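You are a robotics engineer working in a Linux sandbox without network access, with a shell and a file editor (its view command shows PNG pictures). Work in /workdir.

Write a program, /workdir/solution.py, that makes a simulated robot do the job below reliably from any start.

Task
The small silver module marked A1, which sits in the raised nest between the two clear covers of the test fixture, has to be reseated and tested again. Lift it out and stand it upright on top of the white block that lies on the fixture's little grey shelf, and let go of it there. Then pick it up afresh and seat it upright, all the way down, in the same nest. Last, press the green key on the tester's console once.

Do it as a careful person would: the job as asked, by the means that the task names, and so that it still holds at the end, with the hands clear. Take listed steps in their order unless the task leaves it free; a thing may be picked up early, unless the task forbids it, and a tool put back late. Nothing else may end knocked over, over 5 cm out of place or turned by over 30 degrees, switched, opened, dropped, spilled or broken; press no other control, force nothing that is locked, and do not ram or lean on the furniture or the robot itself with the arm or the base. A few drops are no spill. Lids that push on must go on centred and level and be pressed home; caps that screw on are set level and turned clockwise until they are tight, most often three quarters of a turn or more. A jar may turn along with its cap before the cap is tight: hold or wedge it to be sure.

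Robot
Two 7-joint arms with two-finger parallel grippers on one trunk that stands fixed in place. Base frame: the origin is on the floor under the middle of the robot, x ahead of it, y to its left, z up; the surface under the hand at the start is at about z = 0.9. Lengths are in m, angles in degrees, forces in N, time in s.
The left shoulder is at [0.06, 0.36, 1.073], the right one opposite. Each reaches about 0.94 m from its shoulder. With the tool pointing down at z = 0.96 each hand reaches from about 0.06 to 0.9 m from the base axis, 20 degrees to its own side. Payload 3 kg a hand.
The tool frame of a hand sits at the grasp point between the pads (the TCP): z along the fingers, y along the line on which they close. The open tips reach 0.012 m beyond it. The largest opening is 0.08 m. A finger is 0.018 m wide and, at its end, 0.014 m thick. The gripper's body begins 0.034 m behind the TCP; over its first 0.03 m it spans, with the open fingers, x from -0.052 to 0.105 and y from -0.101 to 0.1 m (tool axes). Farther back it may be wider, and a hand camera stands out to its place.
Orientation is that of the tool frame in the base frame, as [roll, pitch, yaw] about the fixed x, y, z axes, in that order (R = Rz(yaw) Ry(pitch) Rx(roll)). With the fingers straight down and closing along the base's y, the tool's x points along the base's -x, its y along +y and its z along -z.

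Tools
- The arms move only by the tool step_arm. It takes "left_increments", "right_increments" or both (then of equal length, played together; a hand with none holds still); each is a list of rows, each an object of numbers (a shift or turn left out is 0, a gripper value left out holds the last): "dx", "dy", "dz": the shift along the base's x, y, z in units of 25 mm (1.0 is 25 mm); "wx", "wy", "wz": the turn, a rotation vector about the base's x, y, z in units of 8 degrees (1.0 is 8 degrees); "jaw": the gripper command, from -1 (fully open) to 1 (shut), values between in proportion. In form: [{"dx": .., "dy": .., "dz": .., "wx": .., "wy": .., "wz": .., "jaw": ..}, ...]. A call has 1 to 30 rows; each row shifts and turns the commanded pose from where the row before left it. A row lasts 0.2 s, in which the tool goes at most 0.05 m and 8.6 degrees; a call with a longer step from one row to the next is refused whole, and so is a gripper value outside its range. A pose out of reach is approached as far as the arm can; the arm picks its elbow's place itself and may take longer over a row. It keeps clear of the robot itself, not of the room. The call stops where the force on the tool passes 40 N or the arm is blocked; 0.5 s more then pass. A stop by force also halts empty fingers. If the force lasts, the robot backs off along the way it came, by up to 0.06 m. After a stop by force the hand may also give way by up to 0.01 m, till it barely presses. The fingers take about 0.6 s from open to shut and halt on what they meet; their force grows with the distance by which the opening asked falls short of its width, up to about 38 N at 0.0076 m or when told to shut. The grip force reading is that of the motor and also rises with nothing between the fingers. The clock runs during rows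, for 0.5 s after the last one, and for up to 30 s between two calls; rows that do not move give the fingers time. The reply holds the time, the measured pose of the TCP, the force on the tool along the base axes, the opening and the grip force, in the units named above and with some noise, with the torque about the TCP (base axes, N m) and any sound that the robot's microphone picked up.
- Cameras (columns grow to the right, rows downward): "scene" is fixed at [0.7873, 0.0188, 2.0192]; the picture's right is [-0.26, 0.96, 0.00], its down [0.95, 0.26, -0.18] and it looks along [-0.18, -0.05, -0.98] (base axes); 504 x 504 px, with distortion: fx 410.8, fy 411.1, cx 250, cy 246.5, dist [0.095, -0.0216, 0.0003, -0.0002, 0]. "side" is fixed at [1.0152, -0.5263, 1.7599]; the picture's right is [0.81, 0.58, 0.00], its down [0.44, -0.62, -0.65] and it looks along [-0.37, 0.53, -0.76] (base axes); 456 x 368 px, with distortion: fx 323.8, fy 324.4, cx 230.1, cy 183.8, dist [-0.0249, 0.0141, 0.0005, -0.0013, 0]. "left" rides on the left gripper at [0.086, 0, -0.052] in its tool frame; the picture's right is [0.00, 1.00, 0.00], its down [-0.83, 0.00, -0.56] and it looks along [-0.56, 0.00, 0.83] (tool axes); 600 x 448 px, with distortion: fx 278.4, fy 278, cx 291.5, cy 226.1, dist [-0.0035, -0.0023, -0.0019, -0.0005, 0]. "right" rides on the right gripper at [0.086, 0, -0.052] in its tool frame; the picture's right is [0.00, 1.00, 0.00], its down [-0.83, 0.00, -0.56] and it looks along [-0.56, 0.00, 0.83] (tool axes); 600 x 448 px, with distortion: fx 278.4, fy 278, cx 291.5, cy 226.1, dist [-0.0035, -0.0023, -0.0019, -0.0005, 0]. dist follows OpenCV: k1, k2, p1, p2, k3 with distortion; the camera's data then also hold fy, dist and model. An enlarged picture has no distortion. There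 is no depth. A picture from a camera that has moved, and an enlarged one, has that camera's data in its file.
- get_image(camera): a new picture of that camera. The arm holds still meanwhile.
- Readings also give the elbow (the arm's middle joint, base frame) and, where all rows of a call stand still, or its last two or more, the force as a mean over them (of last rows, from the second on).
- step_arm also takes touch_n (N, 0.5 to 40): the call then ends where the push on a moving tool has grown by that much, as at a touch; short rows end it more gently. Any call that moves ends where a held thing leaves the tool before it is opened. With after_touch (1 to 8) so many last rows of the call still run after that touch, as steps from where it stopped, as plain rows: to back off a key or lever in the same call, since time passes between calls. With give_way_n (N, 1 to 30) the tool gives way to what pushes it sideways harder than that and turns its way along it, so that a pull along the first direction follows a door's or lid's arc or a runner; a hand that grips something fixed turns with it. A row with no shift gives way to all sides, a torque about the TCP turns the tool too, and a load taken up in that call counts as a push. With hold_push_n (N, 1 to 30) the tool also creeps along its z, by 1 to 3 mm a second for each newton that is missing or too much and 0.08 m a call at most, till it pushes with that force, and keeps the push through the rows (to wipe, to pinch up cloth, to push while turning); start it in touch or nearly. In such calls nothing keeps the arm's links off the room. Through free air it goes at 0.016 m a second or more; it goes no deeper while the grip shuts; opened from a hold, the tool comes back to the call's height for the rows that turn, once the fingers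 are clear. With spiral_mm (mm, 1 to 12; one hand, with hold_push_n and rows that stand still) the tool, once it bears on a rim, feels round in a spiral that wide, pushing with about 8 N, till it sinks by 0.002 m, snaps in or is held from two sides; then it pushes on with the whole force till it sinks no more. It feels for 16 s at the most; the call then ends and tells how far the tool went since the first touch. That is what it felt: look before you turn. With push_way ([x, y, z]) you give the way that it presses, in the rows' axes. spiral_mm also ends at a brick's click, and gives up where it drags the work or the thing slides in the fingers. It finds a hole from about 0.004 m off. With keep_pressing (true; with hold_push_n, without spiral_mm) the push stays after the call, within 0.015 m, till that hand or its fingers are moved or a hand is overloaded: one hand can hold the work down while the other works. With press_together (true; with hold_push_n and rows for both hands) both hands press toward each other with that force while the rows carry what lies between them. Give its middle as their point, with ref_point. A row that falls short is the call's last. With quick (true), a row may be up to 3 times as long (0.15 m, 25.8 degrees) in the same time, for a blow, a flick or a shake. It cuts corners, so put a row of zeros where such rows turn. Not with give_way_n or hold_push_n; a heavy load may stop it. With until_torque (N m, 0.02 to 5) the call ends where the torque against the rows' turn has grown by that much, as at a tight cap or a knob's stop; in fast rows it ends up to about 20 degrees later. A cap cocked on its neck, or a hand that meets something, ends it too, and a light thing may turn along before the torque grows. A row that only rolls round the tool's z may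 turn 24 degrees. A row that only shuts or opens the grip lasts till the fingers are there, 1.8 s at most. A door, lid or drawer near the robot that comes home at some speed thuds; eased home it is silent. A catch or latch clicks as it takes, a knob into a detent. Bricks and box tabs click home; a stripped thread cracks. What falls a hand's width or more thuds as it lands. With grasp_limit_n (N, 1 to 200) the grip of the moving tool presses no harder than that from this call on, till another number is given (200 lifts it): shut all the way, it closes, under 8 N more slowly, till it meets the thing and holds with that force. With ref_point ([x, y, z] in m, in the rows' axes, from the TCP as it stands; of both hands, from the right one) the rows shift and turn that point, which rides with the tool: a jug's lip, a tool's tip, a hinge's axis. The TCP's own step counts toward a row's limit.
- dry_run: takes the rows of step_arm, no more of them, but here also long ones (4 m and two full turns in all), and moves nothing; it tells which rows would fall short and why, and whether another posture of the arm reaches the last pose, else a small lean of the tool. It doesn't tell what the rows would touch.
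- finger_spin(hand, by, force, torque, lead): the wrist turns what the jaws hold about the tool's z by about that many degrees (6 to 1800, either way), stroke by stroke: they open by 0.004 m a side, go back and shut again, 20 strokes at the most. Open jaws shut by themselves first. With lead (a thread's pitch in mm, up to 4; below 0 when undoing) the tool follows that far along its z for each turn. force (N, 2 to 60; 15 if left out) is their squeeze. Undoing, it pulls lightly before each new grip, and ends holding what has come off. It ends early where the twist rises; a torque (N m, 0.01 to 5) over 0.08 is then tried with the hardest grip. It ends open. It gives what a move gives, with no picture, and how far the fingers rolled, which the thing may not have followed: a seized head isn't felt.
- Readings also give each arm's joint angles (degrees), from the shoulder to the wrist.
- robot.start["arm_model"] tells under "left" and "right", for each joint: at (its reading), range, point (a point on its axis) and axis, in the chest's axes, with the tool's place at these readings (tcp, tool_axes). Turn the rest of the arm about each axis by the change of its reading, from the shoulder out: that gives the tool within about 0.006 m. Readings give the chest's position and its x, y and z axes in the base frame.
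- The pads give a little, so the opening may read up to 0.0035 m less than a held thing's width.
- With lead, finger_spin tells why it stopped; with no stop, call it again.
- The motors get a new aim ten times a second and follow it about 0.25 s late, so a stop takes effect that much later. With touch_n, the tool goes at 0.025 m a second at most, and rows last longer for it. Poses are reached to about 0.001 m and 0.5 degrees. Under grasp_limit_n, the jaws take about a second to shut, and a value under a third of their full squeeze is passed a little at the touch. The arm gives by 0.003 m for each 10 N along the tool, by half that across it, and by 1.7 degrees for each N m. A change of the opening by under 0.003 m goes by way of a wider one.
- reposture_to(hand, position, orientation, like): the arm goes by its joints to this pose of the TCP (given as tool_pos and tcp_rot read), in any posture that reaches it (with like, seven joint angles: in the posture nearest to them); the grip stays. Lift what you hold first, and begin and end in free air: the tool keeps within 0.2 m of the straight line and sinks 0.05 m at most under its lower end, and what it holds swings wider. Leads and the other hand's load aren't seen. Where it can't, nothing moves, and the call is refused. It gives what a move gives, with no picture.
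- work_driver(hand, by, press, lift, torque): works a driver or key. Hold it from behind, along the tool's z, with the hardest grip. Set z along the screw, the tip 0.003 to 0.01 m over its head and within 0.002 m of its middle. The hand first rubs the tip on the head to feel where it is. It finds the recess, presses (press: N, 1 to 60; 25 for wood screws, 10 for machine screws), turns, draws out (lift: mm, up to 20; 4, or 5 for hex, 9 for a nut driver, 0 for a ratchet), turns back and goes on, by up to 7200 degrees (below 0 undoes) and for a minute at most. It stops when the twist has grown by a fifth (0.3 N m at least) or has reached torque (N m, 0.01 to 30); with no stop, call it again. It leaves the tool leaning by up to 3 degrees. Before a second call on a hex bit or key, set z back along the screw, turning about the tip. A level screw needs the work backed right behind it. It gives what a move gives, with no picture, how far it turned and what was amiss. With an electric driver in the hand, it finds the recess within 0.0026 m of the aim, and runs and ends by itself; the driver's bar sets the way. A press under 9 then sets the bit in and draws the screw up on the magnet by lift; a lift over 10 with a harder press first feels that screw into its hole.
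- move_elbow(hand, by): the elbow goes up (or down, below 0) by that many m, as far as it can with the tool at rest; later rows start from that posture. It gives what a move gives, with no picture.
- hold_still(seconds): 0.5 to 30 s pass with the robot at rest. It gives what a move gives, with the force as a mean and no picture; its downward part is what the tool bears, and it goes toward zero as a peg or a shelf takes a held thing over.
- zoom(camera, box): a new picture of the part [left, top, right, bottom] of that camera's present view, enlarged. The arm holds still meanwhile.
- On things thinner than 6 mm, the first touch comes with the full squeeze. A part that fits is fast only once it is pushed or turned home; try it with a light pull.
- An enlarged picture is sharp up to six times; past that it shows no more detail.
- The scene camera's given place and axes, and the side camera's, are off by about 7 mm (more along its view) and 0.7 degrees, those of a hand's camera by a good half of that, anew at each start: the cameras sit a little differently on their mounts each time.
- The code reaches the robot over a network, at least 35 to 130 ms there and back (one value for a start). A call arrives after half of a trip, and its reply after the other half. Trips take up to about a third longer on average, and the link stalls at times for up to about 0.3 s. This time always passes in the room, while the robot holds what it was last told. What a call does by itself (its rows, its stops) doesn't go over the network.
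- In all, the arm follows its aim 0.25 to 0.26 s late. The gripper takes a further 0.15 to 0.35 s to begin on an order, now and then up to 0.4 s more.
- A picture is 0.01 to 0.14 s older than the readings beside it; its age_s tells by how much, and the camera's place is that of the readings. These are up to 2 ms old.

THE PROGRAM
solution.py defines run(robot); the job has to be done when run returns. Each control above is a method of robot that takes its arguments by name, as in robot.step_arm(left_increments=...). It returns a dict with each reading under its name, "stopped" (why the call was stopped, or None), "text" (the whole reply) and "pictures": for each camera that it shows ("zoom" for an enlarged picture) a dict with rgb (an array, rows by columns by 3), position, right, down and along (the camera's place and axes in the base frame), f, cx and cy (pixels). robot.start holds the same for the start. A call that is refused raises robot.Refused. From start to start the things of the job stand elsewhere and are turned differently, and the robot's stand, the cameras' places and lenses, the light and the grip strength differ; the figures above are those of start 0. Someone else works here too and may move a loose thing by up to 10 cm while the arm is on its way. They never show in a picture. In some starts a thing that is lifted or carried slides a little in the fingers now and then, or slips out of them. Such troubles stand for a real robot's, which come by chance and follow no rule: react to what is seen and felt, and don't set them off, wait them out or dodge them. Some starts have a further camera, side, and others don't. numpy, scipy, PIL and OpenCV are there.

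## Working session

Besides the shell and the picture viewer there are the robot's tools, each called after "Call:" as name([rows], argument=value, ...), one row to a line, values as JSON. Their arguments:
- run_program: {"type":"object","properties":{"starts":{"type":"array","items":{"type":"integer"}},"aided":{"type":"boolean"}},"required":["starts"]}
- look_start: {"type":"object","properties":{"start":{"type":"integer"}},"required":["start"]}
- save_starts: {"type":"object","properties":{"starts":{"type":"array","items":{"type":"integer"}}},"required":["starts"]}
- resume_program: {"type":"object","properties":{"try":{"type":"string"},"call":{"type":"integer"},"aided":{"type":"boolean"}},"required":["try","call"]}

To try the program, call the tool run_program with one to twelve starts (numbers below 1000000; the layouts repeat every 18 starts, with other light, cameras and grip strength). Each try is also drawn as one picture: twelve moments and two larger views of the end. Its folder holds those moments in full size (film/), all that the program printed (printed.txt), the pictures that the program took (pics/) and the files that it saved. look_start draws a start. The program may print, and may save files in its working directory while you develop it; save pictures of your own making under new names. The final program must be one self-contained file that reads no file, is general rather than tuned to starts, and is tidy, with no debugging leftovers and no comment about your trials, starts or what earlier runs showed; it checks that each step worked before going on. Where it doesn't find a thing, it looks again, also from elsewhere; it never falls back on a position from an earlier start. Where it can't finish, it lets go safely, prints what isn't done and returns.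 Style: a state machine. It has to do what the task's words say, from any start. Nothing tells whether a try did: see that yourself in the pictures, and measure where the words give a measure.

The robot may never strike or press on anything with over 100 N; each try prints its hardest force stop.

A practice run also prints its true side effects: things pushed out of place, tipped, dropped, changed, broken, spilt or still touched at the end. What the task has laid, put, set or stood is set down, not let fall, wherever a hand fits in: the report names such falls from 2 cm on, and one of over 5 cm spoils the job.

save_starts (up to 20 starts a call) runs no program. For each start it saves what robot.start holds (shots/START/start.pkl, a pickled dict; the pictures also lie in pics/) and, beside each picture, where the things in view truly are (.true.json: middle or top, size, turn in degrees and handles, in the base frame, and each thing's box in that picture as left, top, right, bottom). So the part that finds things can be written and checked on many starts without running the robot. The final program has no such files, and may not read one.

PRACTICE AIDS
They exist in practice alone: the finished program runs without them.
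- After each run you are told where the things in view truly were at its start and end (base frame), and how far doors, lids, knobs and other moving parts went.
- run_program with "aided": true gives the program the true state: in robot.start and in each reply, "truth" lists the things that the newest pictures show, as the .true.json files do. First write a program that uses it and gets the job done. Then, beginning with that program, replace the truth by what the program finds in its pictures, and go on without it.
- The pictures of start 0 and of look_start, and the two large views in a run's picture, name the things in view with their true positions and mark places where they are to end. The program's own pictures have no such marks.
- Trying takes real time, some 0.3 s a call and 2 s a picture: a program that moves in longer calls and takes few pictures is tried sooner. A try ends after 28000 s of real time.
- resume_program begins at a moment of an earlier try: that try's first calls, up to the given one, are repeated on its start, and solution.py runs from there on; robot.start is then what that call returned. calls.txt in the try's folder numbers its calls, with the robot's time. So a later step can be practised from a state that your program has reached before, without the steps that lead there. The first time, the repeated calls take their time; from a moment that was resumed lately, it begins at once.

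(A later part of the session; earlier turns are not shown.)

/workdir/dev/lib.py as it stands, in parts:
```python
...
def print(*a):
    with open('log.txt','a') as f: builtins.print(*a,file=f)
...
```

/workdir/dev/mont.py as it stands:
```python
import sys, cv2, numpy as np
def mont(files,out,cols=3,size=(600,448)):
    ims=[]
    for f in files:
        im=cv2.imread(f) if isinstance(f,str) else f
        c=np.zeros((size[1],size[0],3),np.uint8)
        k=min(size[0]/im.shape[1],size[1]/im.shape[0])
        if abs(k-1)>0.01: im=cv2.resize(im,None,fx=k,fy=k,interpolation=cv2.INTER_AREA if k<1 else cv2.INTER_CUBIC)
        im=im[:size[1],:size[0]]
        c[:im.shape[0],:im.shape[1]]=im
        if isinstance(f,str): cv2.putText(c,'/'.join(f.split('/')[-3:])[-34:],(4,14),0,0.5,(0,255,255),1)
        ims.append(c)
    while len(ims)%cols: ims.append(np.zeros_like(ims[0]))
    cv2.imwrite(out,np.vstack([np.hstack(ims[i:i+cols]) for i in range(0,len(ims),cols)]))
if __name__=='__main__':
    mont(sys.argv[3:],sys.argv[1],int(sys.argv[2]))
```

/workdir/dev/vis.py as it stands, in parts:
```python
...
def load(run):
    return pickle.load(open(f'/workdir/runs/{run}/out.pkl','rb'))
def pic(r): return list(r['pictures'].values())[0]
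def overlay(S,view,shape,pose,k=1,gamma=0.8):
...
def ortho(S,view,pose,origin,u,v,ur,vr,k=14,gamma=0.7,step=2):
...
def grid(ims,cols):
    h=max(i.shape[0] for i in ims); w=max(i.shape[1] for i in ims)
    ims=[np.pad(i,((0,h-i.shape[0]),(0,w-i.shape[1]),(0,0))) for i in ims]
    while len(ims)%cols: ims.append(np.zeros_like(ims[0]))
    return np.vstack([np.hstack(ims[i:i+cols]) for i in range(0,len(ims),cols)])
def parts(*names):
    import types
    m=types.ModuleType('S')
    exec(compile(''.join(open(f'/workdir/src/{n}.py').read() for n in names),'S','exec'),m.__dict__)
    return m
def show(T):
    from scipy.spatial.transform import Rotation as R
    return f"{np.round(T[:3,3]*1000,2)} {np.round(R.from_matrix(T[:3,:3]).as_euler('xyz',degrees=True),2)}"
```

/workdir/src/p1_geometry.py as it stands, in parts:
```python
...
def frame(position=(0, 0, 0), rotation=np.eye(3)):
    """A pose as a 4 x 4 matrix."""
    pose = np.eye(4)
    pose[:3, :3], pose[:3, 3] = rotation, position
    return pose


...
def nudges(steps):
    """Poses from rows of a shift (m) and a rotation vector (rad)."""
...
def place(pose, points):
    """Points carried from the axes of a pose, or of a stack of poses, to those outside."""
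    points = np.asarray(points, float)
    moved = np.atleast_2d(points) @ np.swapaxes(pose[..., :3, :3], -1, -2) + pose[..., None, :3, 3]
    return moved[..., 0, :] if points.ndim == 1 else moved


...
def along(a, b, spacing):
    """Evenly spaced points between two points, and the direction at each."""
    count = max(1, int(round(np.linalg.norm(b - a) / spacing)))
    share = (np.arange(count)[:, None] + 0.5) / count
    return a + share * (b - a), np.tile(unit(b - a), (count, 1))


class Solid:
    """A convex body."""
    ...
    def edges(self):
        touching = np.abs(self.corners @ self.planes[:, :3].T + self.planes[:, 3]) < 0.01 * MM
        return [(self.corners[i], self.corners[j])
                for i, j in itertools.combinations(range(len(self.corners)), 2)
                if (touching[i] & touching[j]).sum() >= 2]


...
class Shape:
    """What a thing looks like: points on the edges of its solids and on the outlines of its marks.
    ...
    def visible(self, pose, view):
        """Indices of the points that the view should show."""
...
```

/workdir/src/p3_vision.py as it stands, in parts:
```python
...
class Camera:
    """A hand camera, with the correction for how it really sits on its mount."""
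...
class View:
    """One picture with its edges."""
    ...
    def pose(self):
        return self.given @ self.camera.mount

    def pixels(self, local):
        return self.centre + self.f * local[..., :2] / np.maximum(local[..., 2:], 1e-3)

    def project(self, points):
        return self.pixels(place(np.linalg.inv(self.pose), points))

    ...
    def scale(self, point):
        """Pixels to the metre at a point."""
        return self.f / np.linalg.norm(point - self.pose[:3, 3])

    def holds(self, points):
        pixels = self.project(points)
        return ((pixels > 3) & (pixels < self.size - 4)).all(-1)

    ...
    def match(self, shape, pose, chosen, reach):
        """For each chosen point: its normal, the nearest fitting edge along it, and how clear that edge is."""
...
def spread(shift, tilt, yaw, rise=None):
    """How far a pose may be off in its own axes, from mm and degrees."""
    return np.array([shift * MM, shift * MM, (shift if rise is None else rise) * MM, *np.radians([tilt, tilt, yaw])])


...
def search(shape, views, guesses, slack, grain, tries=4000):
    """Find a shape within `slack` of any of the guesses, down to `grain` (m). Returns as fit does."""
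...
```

View /workdir/tmp/m.png

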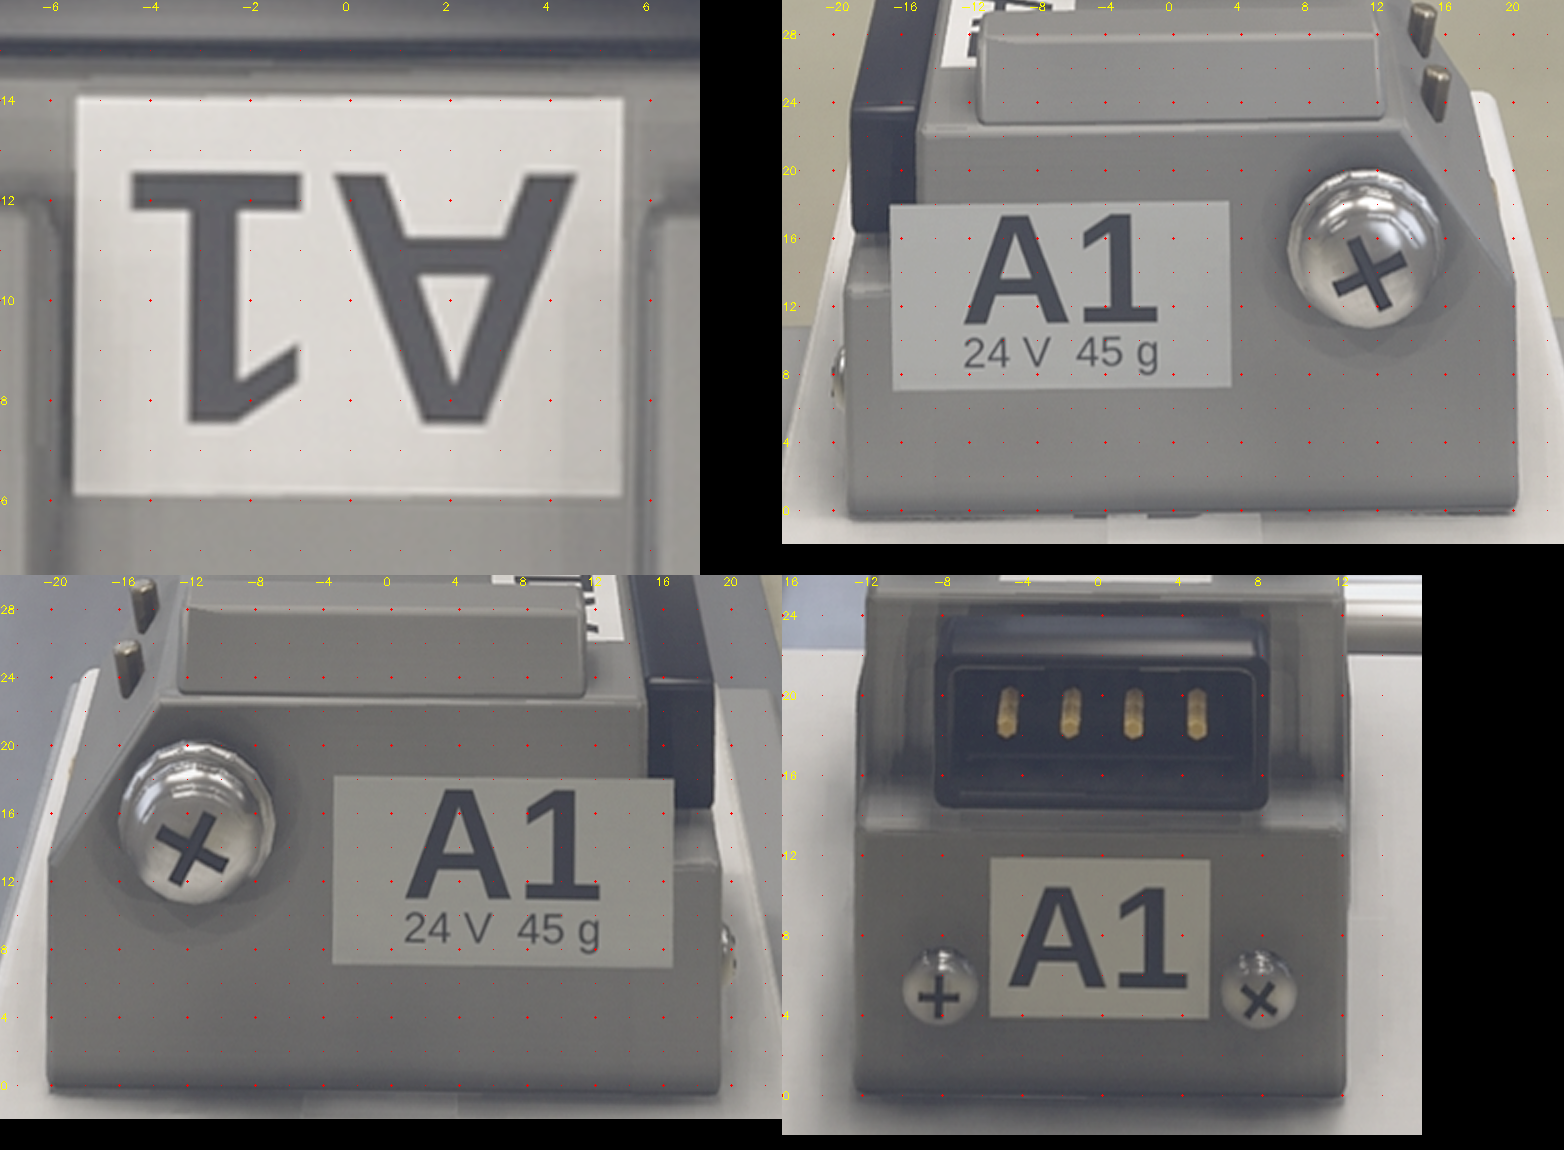

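```bash
cd /workdir && cat > dev/m3.py <<'E'
import sys; sys.path.insert(0,'dev')
from vis import *
S=parts('p1_geometry','p3_vision')
O=load('009_start0')
cam=S.Camera(); T,cam.mount=pickle.load(open('tmp/m1.pkl','rb'))
T=T@S.frame([0,0,0.002])
names=['top','l180','l90','l0','l-90','a180','a135','a90','a45','a0','a-45','a-90']
V={n:S.View(pic(O[n]),cam) for n in names}
GL=[[(-4.52,-2.48),(-2.68,2.48),(-1.46,2.48),(0.36,-2.48),(-0.66,-2.48),(-1.08,-1.21),(-3.06,-1.21),(-3.5,-2.48)],
    [(-2.84,-0.49),(-1.32,-0.49),(-2.08,1.79)],
    [(1.02,-2.48),(1.02,-1.76),(2.3,-1.76),(2.3,1.7),(1.08,0.9),(1.08,1.66),(2.28,2.48),(3.24,2.48),(3.24,-1.76),(4.4,-1.76),(4.4,-2.48)]]
P0=dict(w=12.3,xb=20.3,zb=13.5,xc=13.6,zt=22.8,xf=-15,xs=-19.2,zs=13,r0=-11.8,r1=12.8,r2=-11,r3=12,yi=6.1,yo=11.7,yt=9.8,zr=26.8,xk=-19.3,yk=8.3,k0=14.4,k1=21.8,
 tx=-10.1,tz=23,sx=-6.5,sy=12.4,sz=12.7,sg=14.2,ss=1.29,fx=-19.4,fz=7.9,ts=1.0,dz=10.5,dr=3.0,dx=20.6,cx=11.3,cz=15.3,cr=4.5,cy=13)
def build(p):
    g=type('P',(),p)
    def prism(prof,ys): return S.Solid(np.array([(x,y,z) for x,z in prof for y in ys])*1e-3)
    body=prism([(g.xf,0),(g.xb,0),(g.xb,g.zb),(g.xc,g.zt),(g.xf,g.zt)],(-g.w,g.w))
    step=S.box((g.xs,-14),(-g.w,g.w),(0,g.zs))
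    ridges=[S.Solid(np.array([(x,s*y,g.zt) for x in (g.r0,g.r1) for y in (g.yi,g.yo)]+[(x,s*y,g.zr) for x in (g.r2,g.r3) for y in (g.yi,g.yt)])*1e-3) for s in (1,-1)]
    con=S.box((g.xk,-14),(-g.yk,g.yk),(g.k0,g.k1))
    marks=[]
    X,Y,Z=np.eye(3)
    for c,u,v,w,h,k,up in [((g.tx,0,g.tz),-Y,X,5.5,4,g.ts,0),((g.fx,0,g.fz),-Y,Z,5.5,4,g.ts,0),((g.sx,-g.sy,g.sz),X,Z,10,5.5,g.ss,g.sg-g.sz),((g.sx,g.sy,g.sz),-X,Z,10,5.5,g.ss,g.sg-g.sz)]:
        A=np.array([u,v])
        marks.append(c+np.array([(-w,-h),(w,-h),(w,h),(-w,h)])@A)
        marks+=[c+(np.array(o)*k+[0,up])@A for o in GL]
    a=np.radians(np.arange(0,360,20.))
    plain=[np.column_stack([0*a+g.dx,g.dr*np.cos(a),g.dz+g.dr*np.sin(a)])]+[np.column_stack([g.cx+g.cr*np.cos(a),0*a+s*g.cy,g.cz+g.cr*np.sin(a)]) for s in (1,-1)]
    screws=[S.box((8,14.6),(s*12,s*15),(12,18.6)) for s in (1,-1)]
    return S.Shape([body,step,con]+ridges,1e-3,shaded=marks,plain=plain,hiding=screws)
P=dict(P0); keys=list(P)
for it,reach in enumerate([1.2,1.0,0.8,0.6,0.5,0.4,0.4]):
    M=build(P); Ms=[build({**P,k:P[k]+1e-4}) for k in keys]
    assert all(len(m.points)==len(M.points) for m in Ms)
    rows,mis,ws,cl=[],[],[],[]
    for v in V.values():
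        ch=M.visible(T,v); w=max(reach*1e-3*v.scale(T[:3,3]),2.5)
        n,tg,c=v.match(M,T,ch,w); rel=np.linalg.inv(v.pose)@T
        pr=np.eye(6)*1e-5
        var=np.concatenate([[rel],rel@S.nudges(pr),S.nudges(-pr)@rel])
        ac=((v.pixels(S.place(var,M.points[ch]))-tg)*n).sum(2)
        pa=np.array([((v.pixels(S.place(rel,m.points[ch]))-tg)*n).sum(1) for m in Ms])
        rows.append(np.vstack([(ac[1:]-ac[0])/1e-5*1e-3,(pa-ac[0])/1e-4]).T); mis.append(ac[0]); ws.append(c/(1+(3*ac[0]/w)**2)); cl.append(c)
    J,m,w=np.vstack(rows),np.concatenate(mis),np.concatenate(ws)
    reg=np.r_[np.full(12,1e-3),np.full(len(keys),3.)]
    st=-np.linalg.solve((J.T*w)@J+np.diag(reg),(J.T*w)@m)
    T=T@S.nudges(st[:6]*1e-3)[0]; cam.mount=cam.mount@S.nudges(st[6:12]*1e-3)[0]
    for k,d in zip(keys,st[12:]): P[k]+=d
    print(it,np.concatenate(cl).mean().round(3),np.sqrt((w*m*m).sum()/w.sum()).round(2),show(T),show(cam.mount))
print({k:round(float(v),2) for k,v in P.items()})
M=build(P)
pickle.dump((T,cam.mount),open('tmp/m3.pkl','wb'))
cv2.imwrite('tmp/m.png',grid([overlay(S,V[n],M,T) for n in ['top','l180','l90','l0','a135','a45']],3))
E
python3 dev/m3.py
```

```text
Traceback (most recent call last):
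  File "/workdir/dev/m3.py", line 34, in <module>
    assert all(len(m.points)==len(M.points) for m in Ms)
           ~~~^^^^^^^^^^^^^^^^^^^^^^^^^^^^^^^^^^^^^^^^^^
AssertionError
```

View /workdir/tmp/m.png

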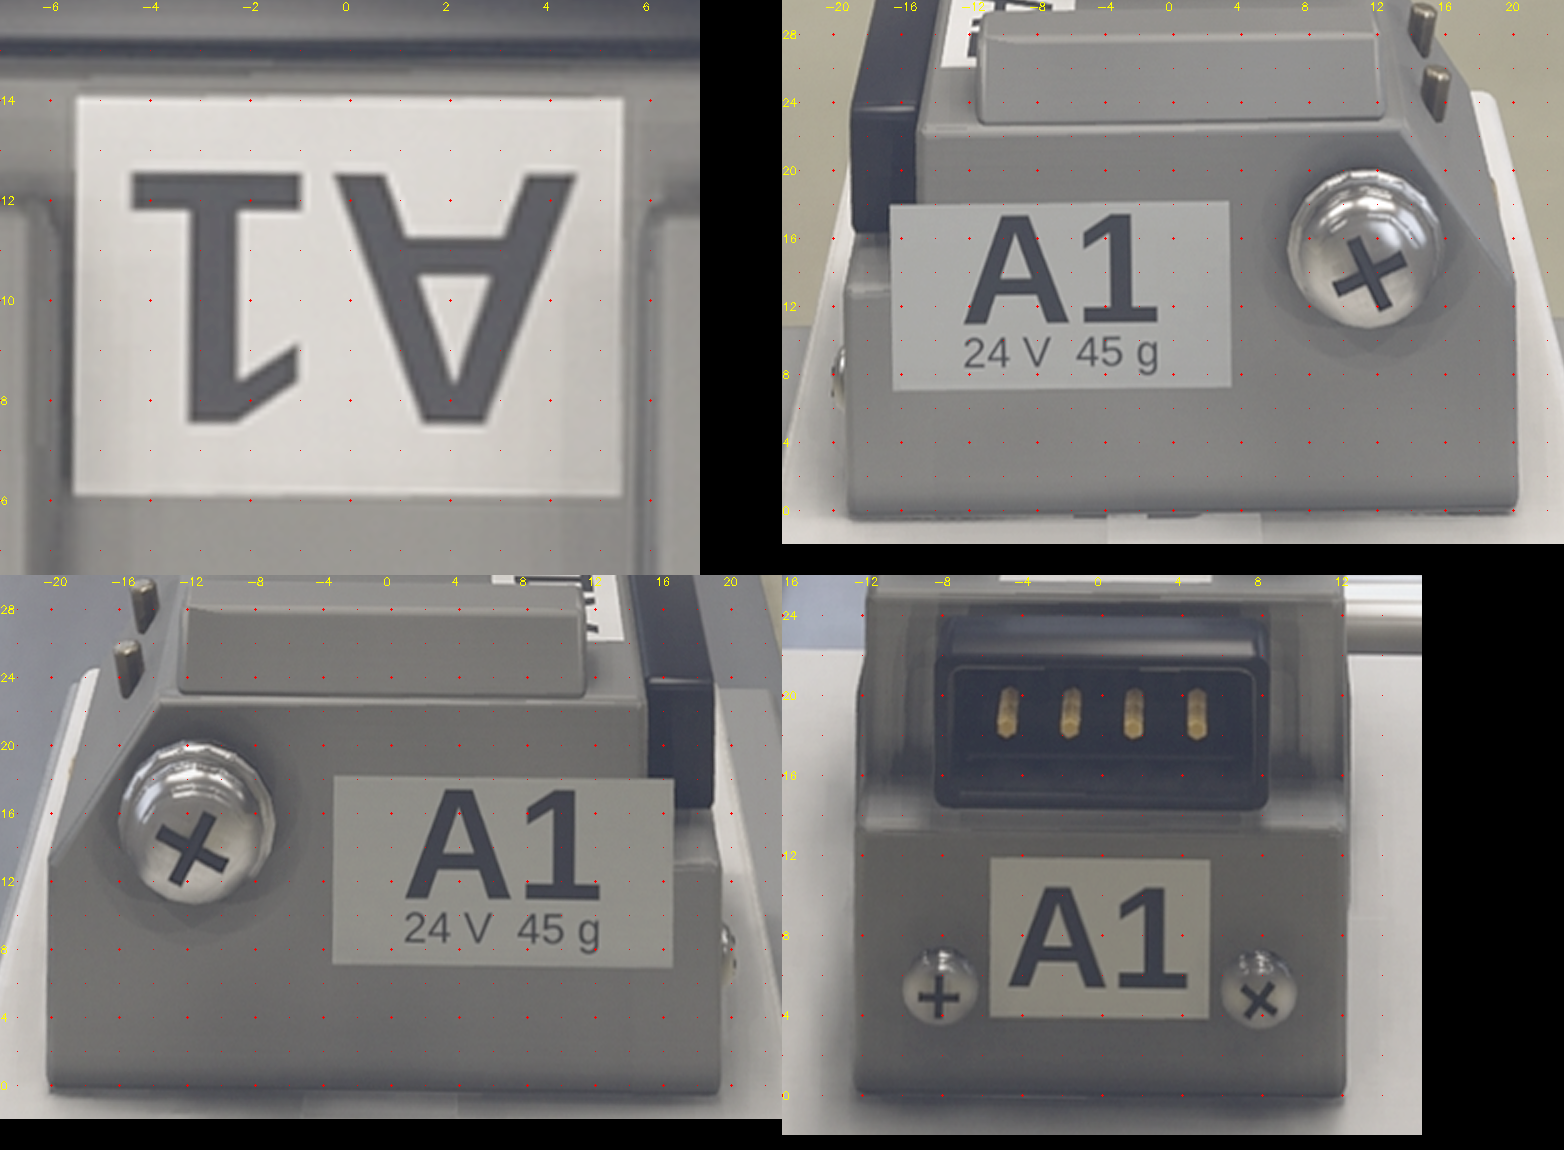

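```bash
cd /workdir && sed -i 's/^P=dict(P0); keys=list(P)/P={k:v+np.random.default_rng(i).uniform(-0.02,0.02) for i,(k,v) in enumerate(P0.items())}; keys=list(P)/' dev/m3.py && python3 dev/m3.py
```

```text
0 0.942 1.61 [ 648.72 -179.34  974.22] [-0.42  0.4   0.51] [-3.46 -1.68  9.91] [-0.2   0.14 -0.06]
1 0.944 1.22 [ 648.75 -179.31  974.22] [-0.31  0.3   0.42] [-3.48 -1.78  9.83] [-0.25  0.15 -0.05]
2 0.942 1.07 [ 648.76 -179.3   974.2 ] [-0.27  0.25  0.36] [-3.48 -1.81  9.83] [-0.27  0.15 -0.04]
3 0.931 0.92 [ 648.78 -179.3   974.21] [-0.23  0.22  0.32] [-3.48 -1.84  9.81] [-0.29  0.15 -0.03]
4 0.918 0.83 [ 648.79 -179.29  974.23] [-0.21  0.19  0.31] [-3.47 -1.85  9.83] [-0.3   0.15 -0.02]
5 0.913 0.74 [ 648.8  -179.29  974.22] [-0.19  0.16  0.28] [-3.45 -1.84  9.87] [-0.3   0.14 -0.  ]
6 0.913 0.73 [ 648.82 -179.29  974.21] [-0.17  0.13  0.27] [-3.44 -1.8   9.89] [-0.29  0.14  0.01]
{'w': 12.36, 'xb': 20.19, 'zb': 13.89, 'xc': 14.0, 'zt': 22.98, 'xf': -15.0, 'xs': -19.45, 'zs': 13.65, 'r0': -11.54, 'r1': 12.79, 'r2': -11.29, 'r3': 12.58, 'yi': 6.17, 'yo': 12.4, 'yt': 9.78, 'zr': 27.0, 'xk': -19.45, 'yk': 8.26, 'k0': 14.54, 'k1': 22.1, 'tx': -10.15, 'tz': 23.43, 'sx': -6.62, 'sy': 12.66, 'sz': 13.2, 'sg': 14.77, 'ss': 1.28, 'fx': -19.77, 'fz': 8.21, 'ts': 1.0, 'dz': 10.1, 'dr': 3.01, 'dx': 20.58, 'cx': 11.44, 'cz': 15.79, 'cr': 4.6, 'cy': 12.92}
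```

View /workdir/tmp/m.png

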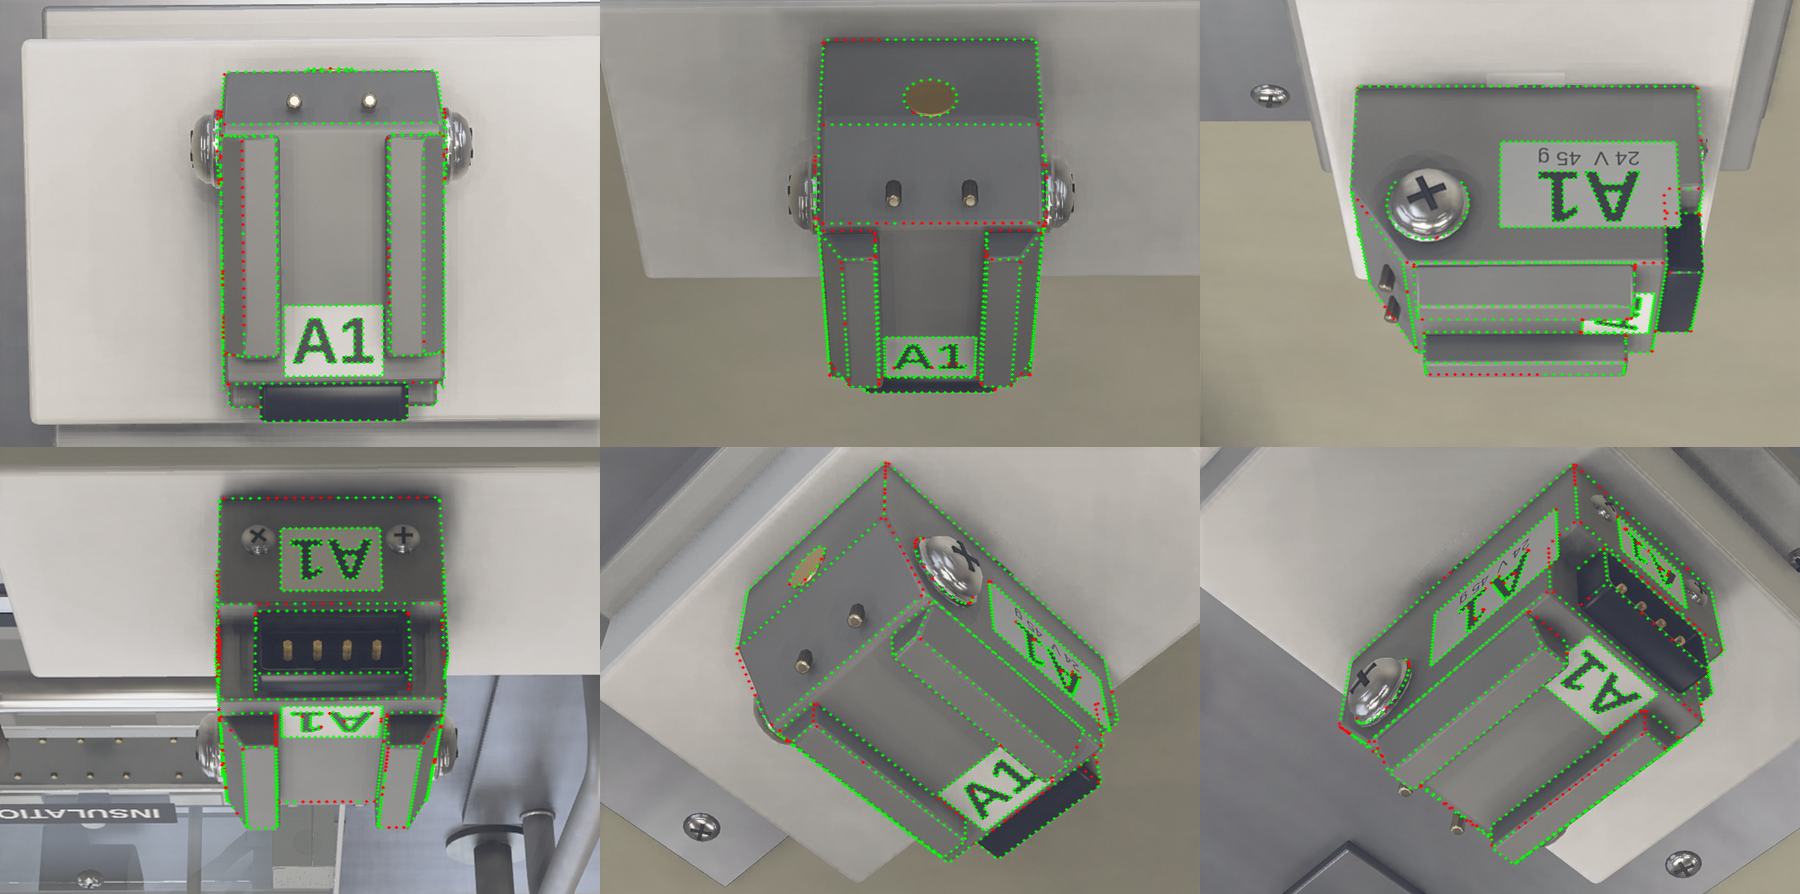

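```bash
cd /workdir && cat > src/p2_things.py <<'E'


# ---------------------------------------------------------------- the things (mm, in their own axes)

LETTERS = [  # "A1" about its middle: the A, its hole, the 1
    [(-4.52, -2.48), (-2.68, 2.48), (-1.46, 2.48), (0.36, -2.48), (-0.66, -2.48), (-1.08, -1.21),
     (-3.06, -1.21), (-3.5, -2.48)],
    [(-2.84, -0.49), (-1.32, -0.49), (-2.08, 1.79)],
    [(1.02, -2.48), (1.02, -1.76), (2.3, -1.76), (2.3, 1.7), (1.08, 0.9), (1.08, 1.66), (2.28, 2.48),
     (3.24, 2.48), (3.24, -1.76), (4.4, -1.76), (4.4, -2.48)]]
LABELS = [  # middle of the letters, their right, their up, their scale, the label's half width, bottom and top
    ((-10.15, 0, 23.45), -Y, X, 1.0, (5.5, -4, 4)),
    ((-19.8, 0, 8.2), -Y, Z, 1.0, (5.5, -4, 4)),
    ((-6.6, -12.65, 14.77), X, Z, 1.28, (10, -7.05, 3.95)),
    ((-6.6, 12.65, 14.77), -X, Z, 1.28, (10, -7.05, 3.95))]


def circle(middle, a, b, radius):
    round_it = np.radians(np.arange(0, 360, 20))[:, None]
    return middle + radius * (np.cos(round_it) * a + np.sin(round_it) * b)


def module_shape():
    """The module: the origin is under its middle, its plug looks along -x."""
    side = [(-15, 0), (20.2, 0), (20.2, 13.9), (14, 23), (-15, 23)]
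    solids = [Solid(np.array([(x, y, z) for x, z in side for y in (-12.4, 12.4)]) * MM),
              box((-19.5, -14), (-12.4, 12.4), (0, 13.7)), box((-19.5, -14), (-8.25, 8.25), (14.5, 22.1))]
    ridge = [(6.15, 23), (12, 23), (9.9, 27), (6.15, 27)]
    solids += [Solid(np.array([(x, s * y, z) for x in (-11.4, 12.7) for y, z in ridge]) * MM) for s in (1, -1)]
    printed = []
    for middle, right, up, scale, (half, low, high) in LABELS:
        flat = [[(-half, low), (half, low), (half, high), (-half, high)]] + [np.array(o) * scale for o in LETTERS]
        printed += [middle + np.array(outline) @ [right, up] for outline in flat]
    round_ones = [circle((20.6, 0, 10.1), Y, Z, 3)] + [circle((11.45, y, 15.8), X, Z, 4.6) for y in (-12.9, 12.9)]
    screws = [box((8, 15), (12 * s, 15 * s), (12.3, 19.3)) for s in (1, -1)]
    return Shape(solids, MM, printed, round_ones, screws)


MODULE = module_shape()
E
cat > dev/f1.py <<'E'
import sys; sys.path.insert(0,'dev')
from vis import *
S=parts('p1_geometry','p2_things','p3_vision')
O=load('003_start0')
cam=S.Camera(); _,cam.mount=pickle.load(open('tmp/m3.pkl','rb'))
V=[S.View(pic(O[n+'z']),cam) for n in 'abdefgi']
T,q=S.search(S.MODULE,V[:4],[S.frame([0.848,-0.329,0.946])],S.spread(10,2,10,5),0.5e-3); print(show(T),q)
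T,q=S.fit(S.MODULE,V,T,S.spread(5,5,5),1e-3); print(show(T),q)
m0=cam.mount.copy()
T2,q=S.fit(S.MODULE,V,T,S.spread(5,5,5),1e-3,True); print(show(T2),q,show(cam.mount))
cam.mount=m0
N=S.frame(T[:3,3]); pickle.dump(N,open('tmp/N.pkl','wb'))
O=load('008_start0')
V={n:S.View(pic(O[n]),cam) for n in ['s0','s1','s2','s3','s4','s5']}
def multi(z,names,ur=(-290,260),vr=(-280,170),k=1.6):
    ims=[ortho(S,V[n],N,(0,0,z),(0,-1,0),(1,0,0),ur,vr,k=k,step=20).astype(float) for n in names]
    w=[(i.sum(2,keepdims=True)>0)*1. for i in ims]
    return (sum(ims)/np.maximum(sum(w),1)).astype(np.uint8)
cv2.imwrite('tmp/m.png',grid([multi(-44,['s0']),multi(-44,['s4','s5']),multi(0,['s1','s2']),multi(8,['s4','s5'])],2))
E
python3 dev/f1.py
```

```text
[ 848.03 -329.69  947.57] [-0.72 -0.07  0.26] 0.7289591552086185
[ 847.99 -329.56  947.62] [-0.41  0.02  0.24] 0.6852093961393178
[ 848.   -329.35  947.66] [ 0.    0.07 -0.08] 0.7190704131906454 [-2.77 -1.45  9.89] [-0.18 -0.09  0.18]
```

View /workdir/tmp/m.png

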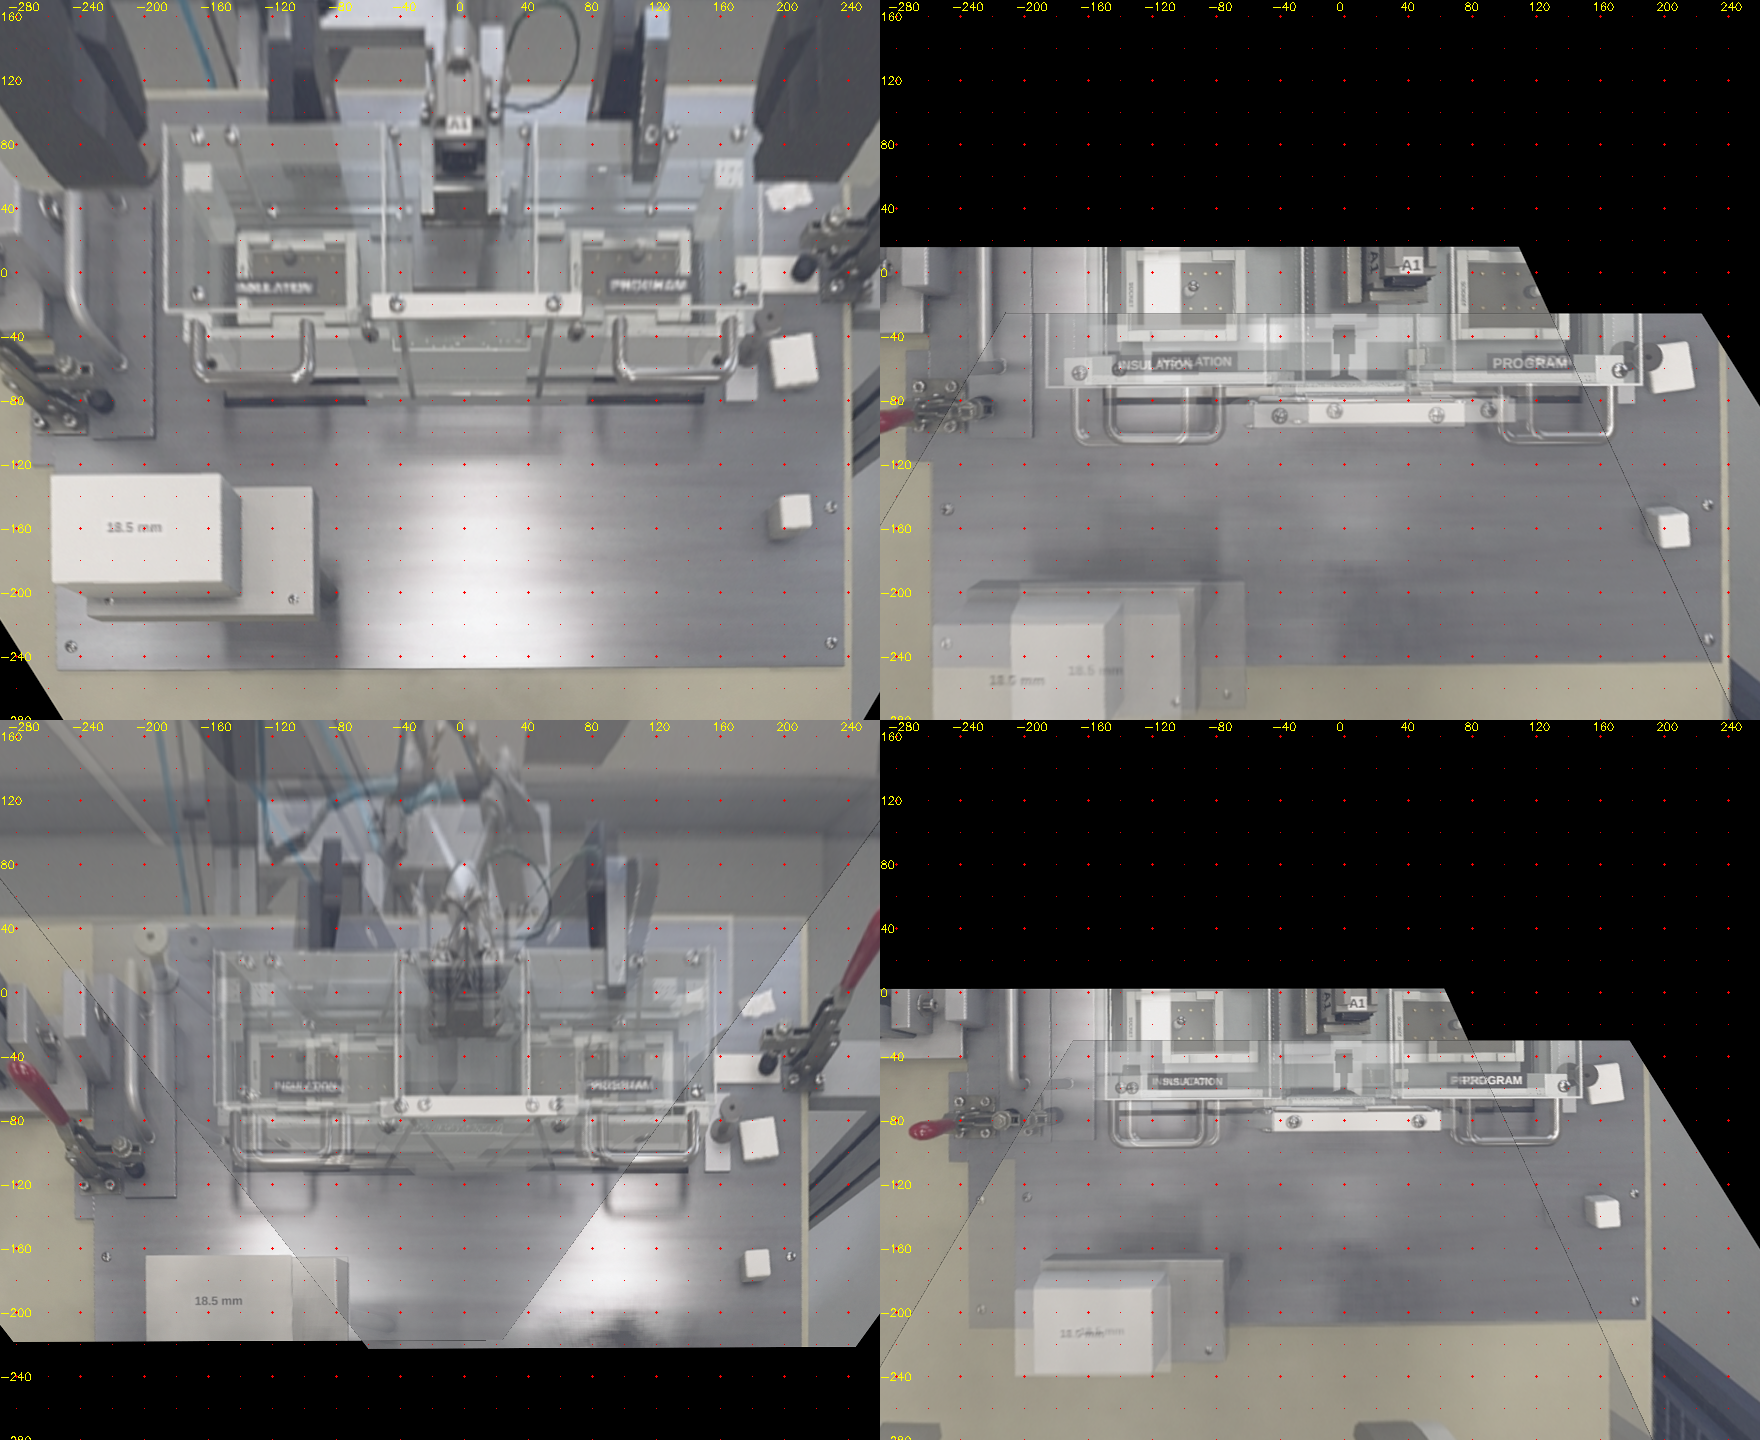

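```bash
cd /workdir && cat > dev/f2.py <<'E'
import sys; sys.path.insert(0,'dev')
from vis import *
S=parts('p1_geometry','p2_things','p3_vision')
cam=S.Camera(); _,cam.mount=pickle.load(open('tmp/m3.pkl','rb'))
N=pickle.load(open('tmp/N.pkl','rb'))
O=load('008_start0'); O3=load('003_start0')
V={n:S.View(pic(O[n]),cam) for n in ['s0','s1','s2','s3','s4','s5']}
V.update({n:S.View(pic(O3[n]),cam) for n in 'abcdefghi'})
b=S.box
B=[b((-246,114),(-237,256),(-47.5,-44.5)),b((-231,-168),(72,181),(1.4,7.4)),b((-72,27),(38,155),(-6,-1)),b((-72,27),(-155,-38),(-6,-1)),
b((-86,-74),(-62,44),(6,11)),b((-102,-72),(76,135),(-12,-6)),b((-102,-72),(-135,-78),(-12,-6)),
b((-26,26),(-21,21),(-10,5)),b((28,75),(-10,10),(3,35)),b((30,90),(68,88),(-44,10)),b((0,90),(-102,-88),(-44,10)),b((-110,60),(195,290),(-44,30)),b((-110,60),(-290,-180),(-44,30))]
def wire(v,k=1.5):
    im=cv2.resize(np.clip(255*(v.rgb[...,::-1]/255.)**0.8,0,255).astype(np.uint8),None,fx=k,fy=k,interpolation=cv2.INTER_CUBIC)
    for i,s in enumerate(B):
        for a,c in s.edges():
            P=S.place(N,S.along(a,c,0.003)[0]); P=P[v.holds(P)]
            if len(P):
                for p in v.project(P): cv2.circle(im,tuple(np.int32(((p+.5)*k-.5)*16)),10,[(0,255,0),(0,0,255),(255,255,0),(0,255,255)][i%4],-1,cv2.LINE_AA,4)
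    return im
cv2.imwrite('tmp/m.png',grid([wire(V[n]) for n in sys.argv[1:]],2))
E
python3 dev/f2.py s0 s3 c h
```

```text
(no output)
```

View /workdir/tmp/m.png

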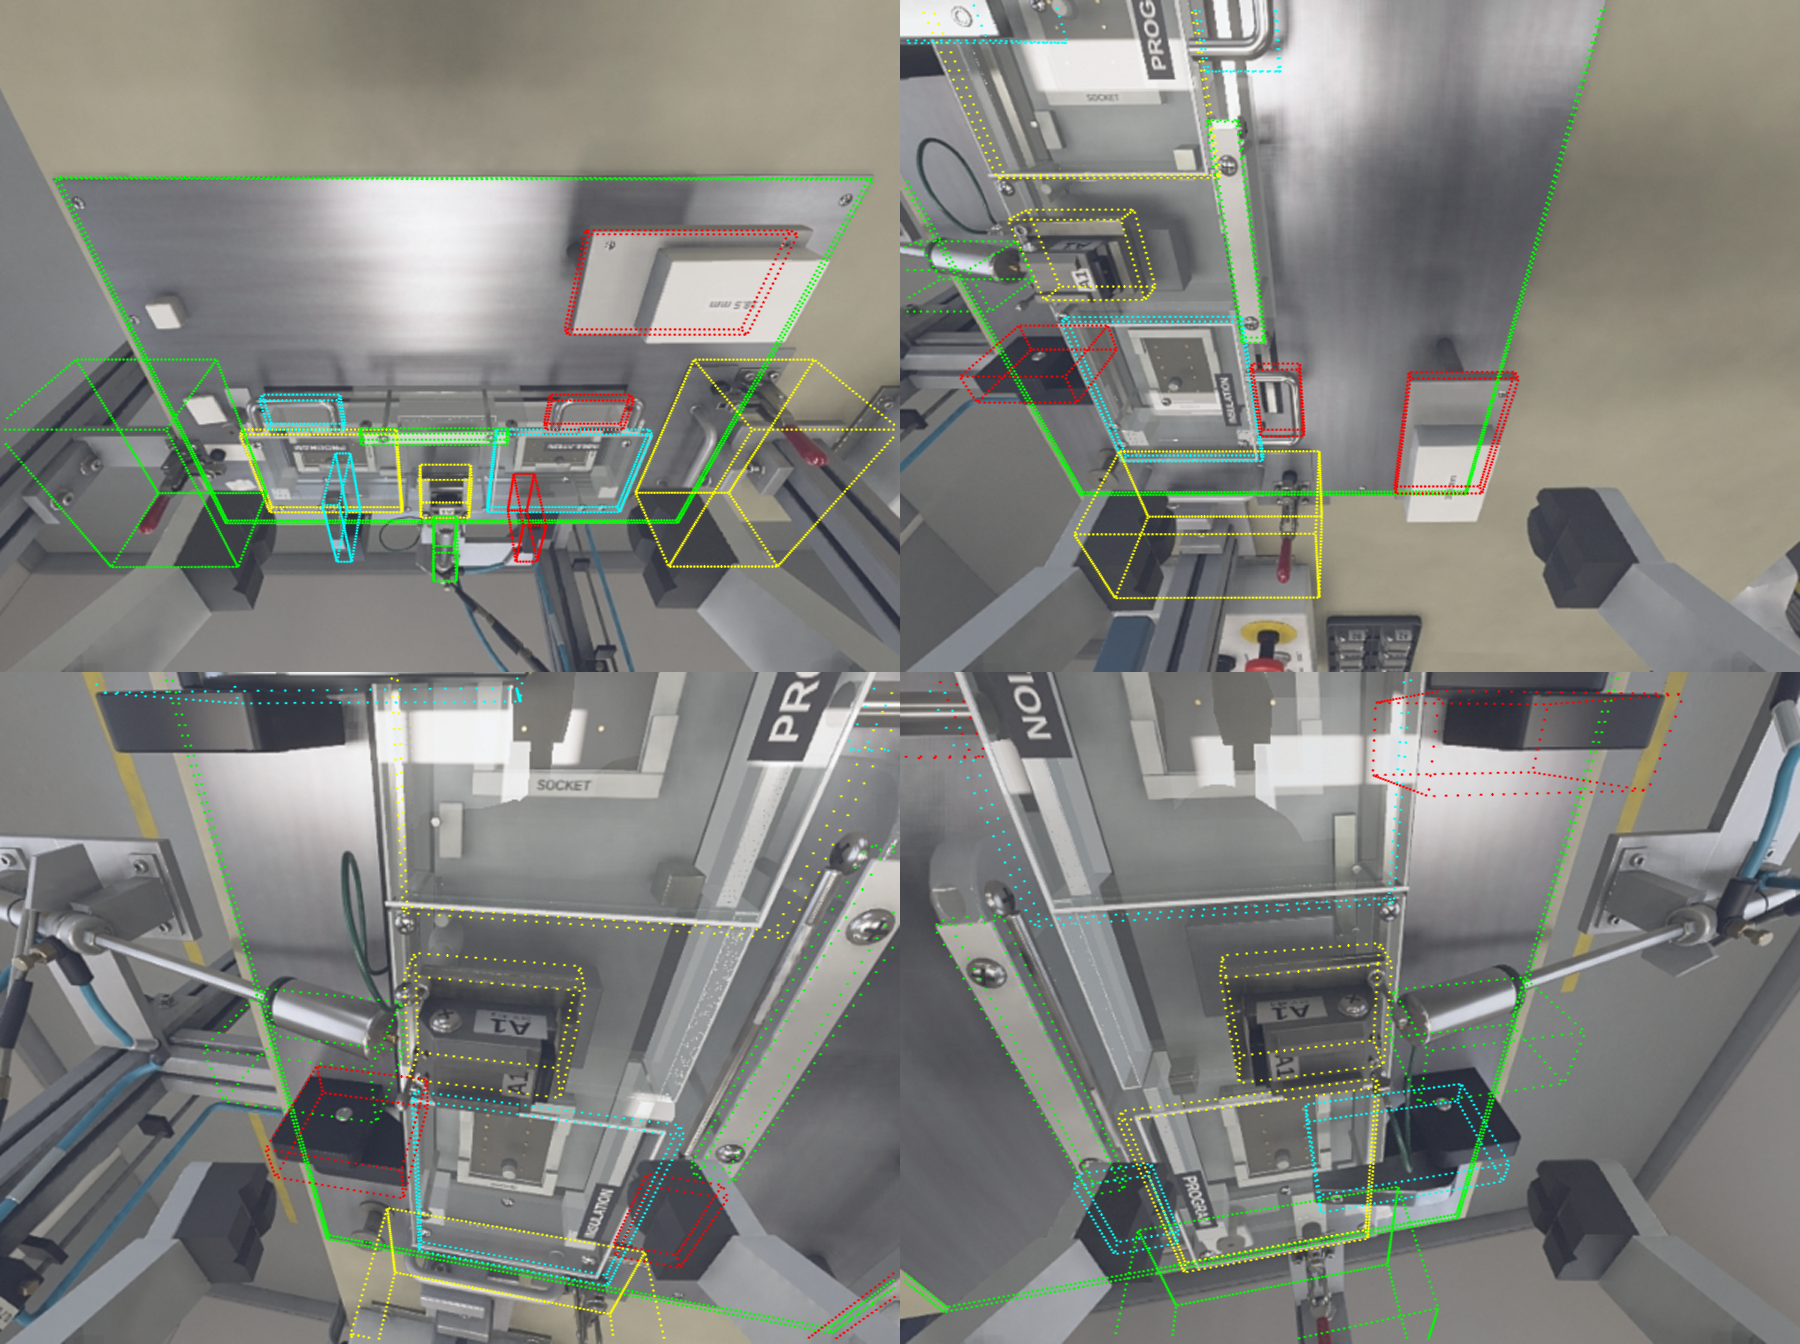

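```bash
cd /workdir && cat > dev/f3.py <<'E'
exec(open('dev/f2.py').read().split("b=S.box")[0])
off=dict(s0=(0,0),s3=(900,0),c=(0,672),h=(900,672))
def tri(**o):
    A=np.zeros((3,3)); b=np.zeros(3); rs=[]
    for n,p in o.items():
        v=V[n]; d=v.ray((np.array(p)-off[n]+.5)/1.5-.5); P=np.eye(3)-np.outer(d,d); A+=P; b+=P@v.pose[:3,3]; rs.append((P,v.pose[:3,3]))
    x=np.linalg.solve(A,b)
    return np.round((x-N[:3,3])*1000,1), np.round(max(np.linalg.norm(P@(x-c)) for P,c in rs)*1000,1)
print('tip',tri(c=(395,1040),h=(1400,1025)),'back',tri(c=(262,998),h=(1520,985)),'rod',tri(c=(90,935),h=(1685,928)))
print('brass',tri(c=(40,955),h=(1755,940)))
print('PROG',tri(c=(385,902),h=(1378,1090)),tri(c=(757,925),h=(1135,1118)))
print('INS',tri(c=(410,1098),h=(1407,888)),tri(c=(665,1132),h=(1055,905)))
print('INS outer',tri(c=(600,1278),s3=(1262,457),s0=(650,433)),tri(c=(418,1243),s3=(1122,455)))
print('bar',tri(c=(720,1180),h=(937,927),s3=(1266,343)), tri(s0=(361,433),s3=(1235,120)))
print('bar screws',tri(c=(731,1155),h=(986,972),s3=(1251,323)), tri(c=(870,928),s3=(1229,165)))
print('shelf',tri(s0=(586,230),s3=(1518,376)),tri(s0=(566,334),s3=(1410,376)))
print('block top',tri(s0=(660,262),s3=(1493,432)),tri(s0=(647,342),s3=(1413,432)),tri(s0=(790,342),s3=(1408,522)),tri(s0=(828,260),s3=(1477,522)))
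print('red',tri(s0=(820,461),s3=(1284,578)))
print('post',tri(s0=(568,252),s3=(1445,343)))
print('blackL',tri(c=(272,1143),h=(1665,695)),tri(c=(403,1168),h=(1447,693)), tri(h=(1650,748),c=(290,1100)))
print('handle',tri(s0=(558,405),s3=(1296,376)),tri(s0=(636,405),s3=(1300,440)))
E
python3 dev/f3.py; python3 dev/mont.py tmp/m.png 2 runs/003_start0/v_{e_side,f_side}.png runs/007_start3/v_{keyfar,block}.png
```

```text
tip (array([28.8,  0.3,  9.9]), np.float64(0.2)) back (array([82.3,  0.4, -6.2]), np.float64(0.7)) rod (array([ 1.91e+02,  1.00e-01, -4.26e+01]), np.float64(0.4))
brass (array([202.2,   2.7, -22.5]), np.float64(2.3))
PROG (array([ 29.5, -40.9,  -1.3]), np.float64(2.5)) (array([-66.5, -39.9,  -3.5]), np.float64(0.5))
INS (array([30.2, 41.3, -4.2]), np.float64(1.7)) (array([-67.3,  41.7,  -5.3]), np.float64(0.6))
INS outer (array([-70. , 156.1,  -4.6]), np.float64(1.4)) (array([ 27.8, 152.1,  -3.6]), np.float64(0.2))
bar (array([-85.3,  44.9,  10. ]), np.float64(2.4)) (array([-85. , -61.6,   9.6]), np.float64(0.8))
bar screws (array([-80.7,  31.5,  10.7]), np.float64(0.3)) (array([-80.6, -45.7,   9.8]), np.float64(0.2))
shelf (array([-231.9,   71.7,    5.3]), np.float64(0.6)) (array([-167.9,   71.4,    6.7]), np.float64(0.3))
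block top (array([-220.3,  107.2,   17.8]), np.float64(0.9)) (array([-171.4,  112.6,   16.3]), np.float64(3.7)) (array([-175.5,  190.6,   25.2]), np.float64(0.8)) (array([-224. ,  187.2,   25.7]), np.float64(0.7))
red (array([-84.6, 248.6,  34.5]), np.float64(0.0))
post (array([-200.2,   80. ,  -40.8]), np.float64(0.8))
blackL (array([101.1,  88.7,  -7.5]), np.float64(0.0)) (array([35.4, 88.2, -3.9]), np.float64(1.9)) (array([102.3,  75.5, -18.7]), np.float64(7.7))
handle (array([-100.1,   79.9,   -3.2]), np.float64(0.6)) (array([-99.9, 136.4,  -3.1]), np.float64(0.2))
```

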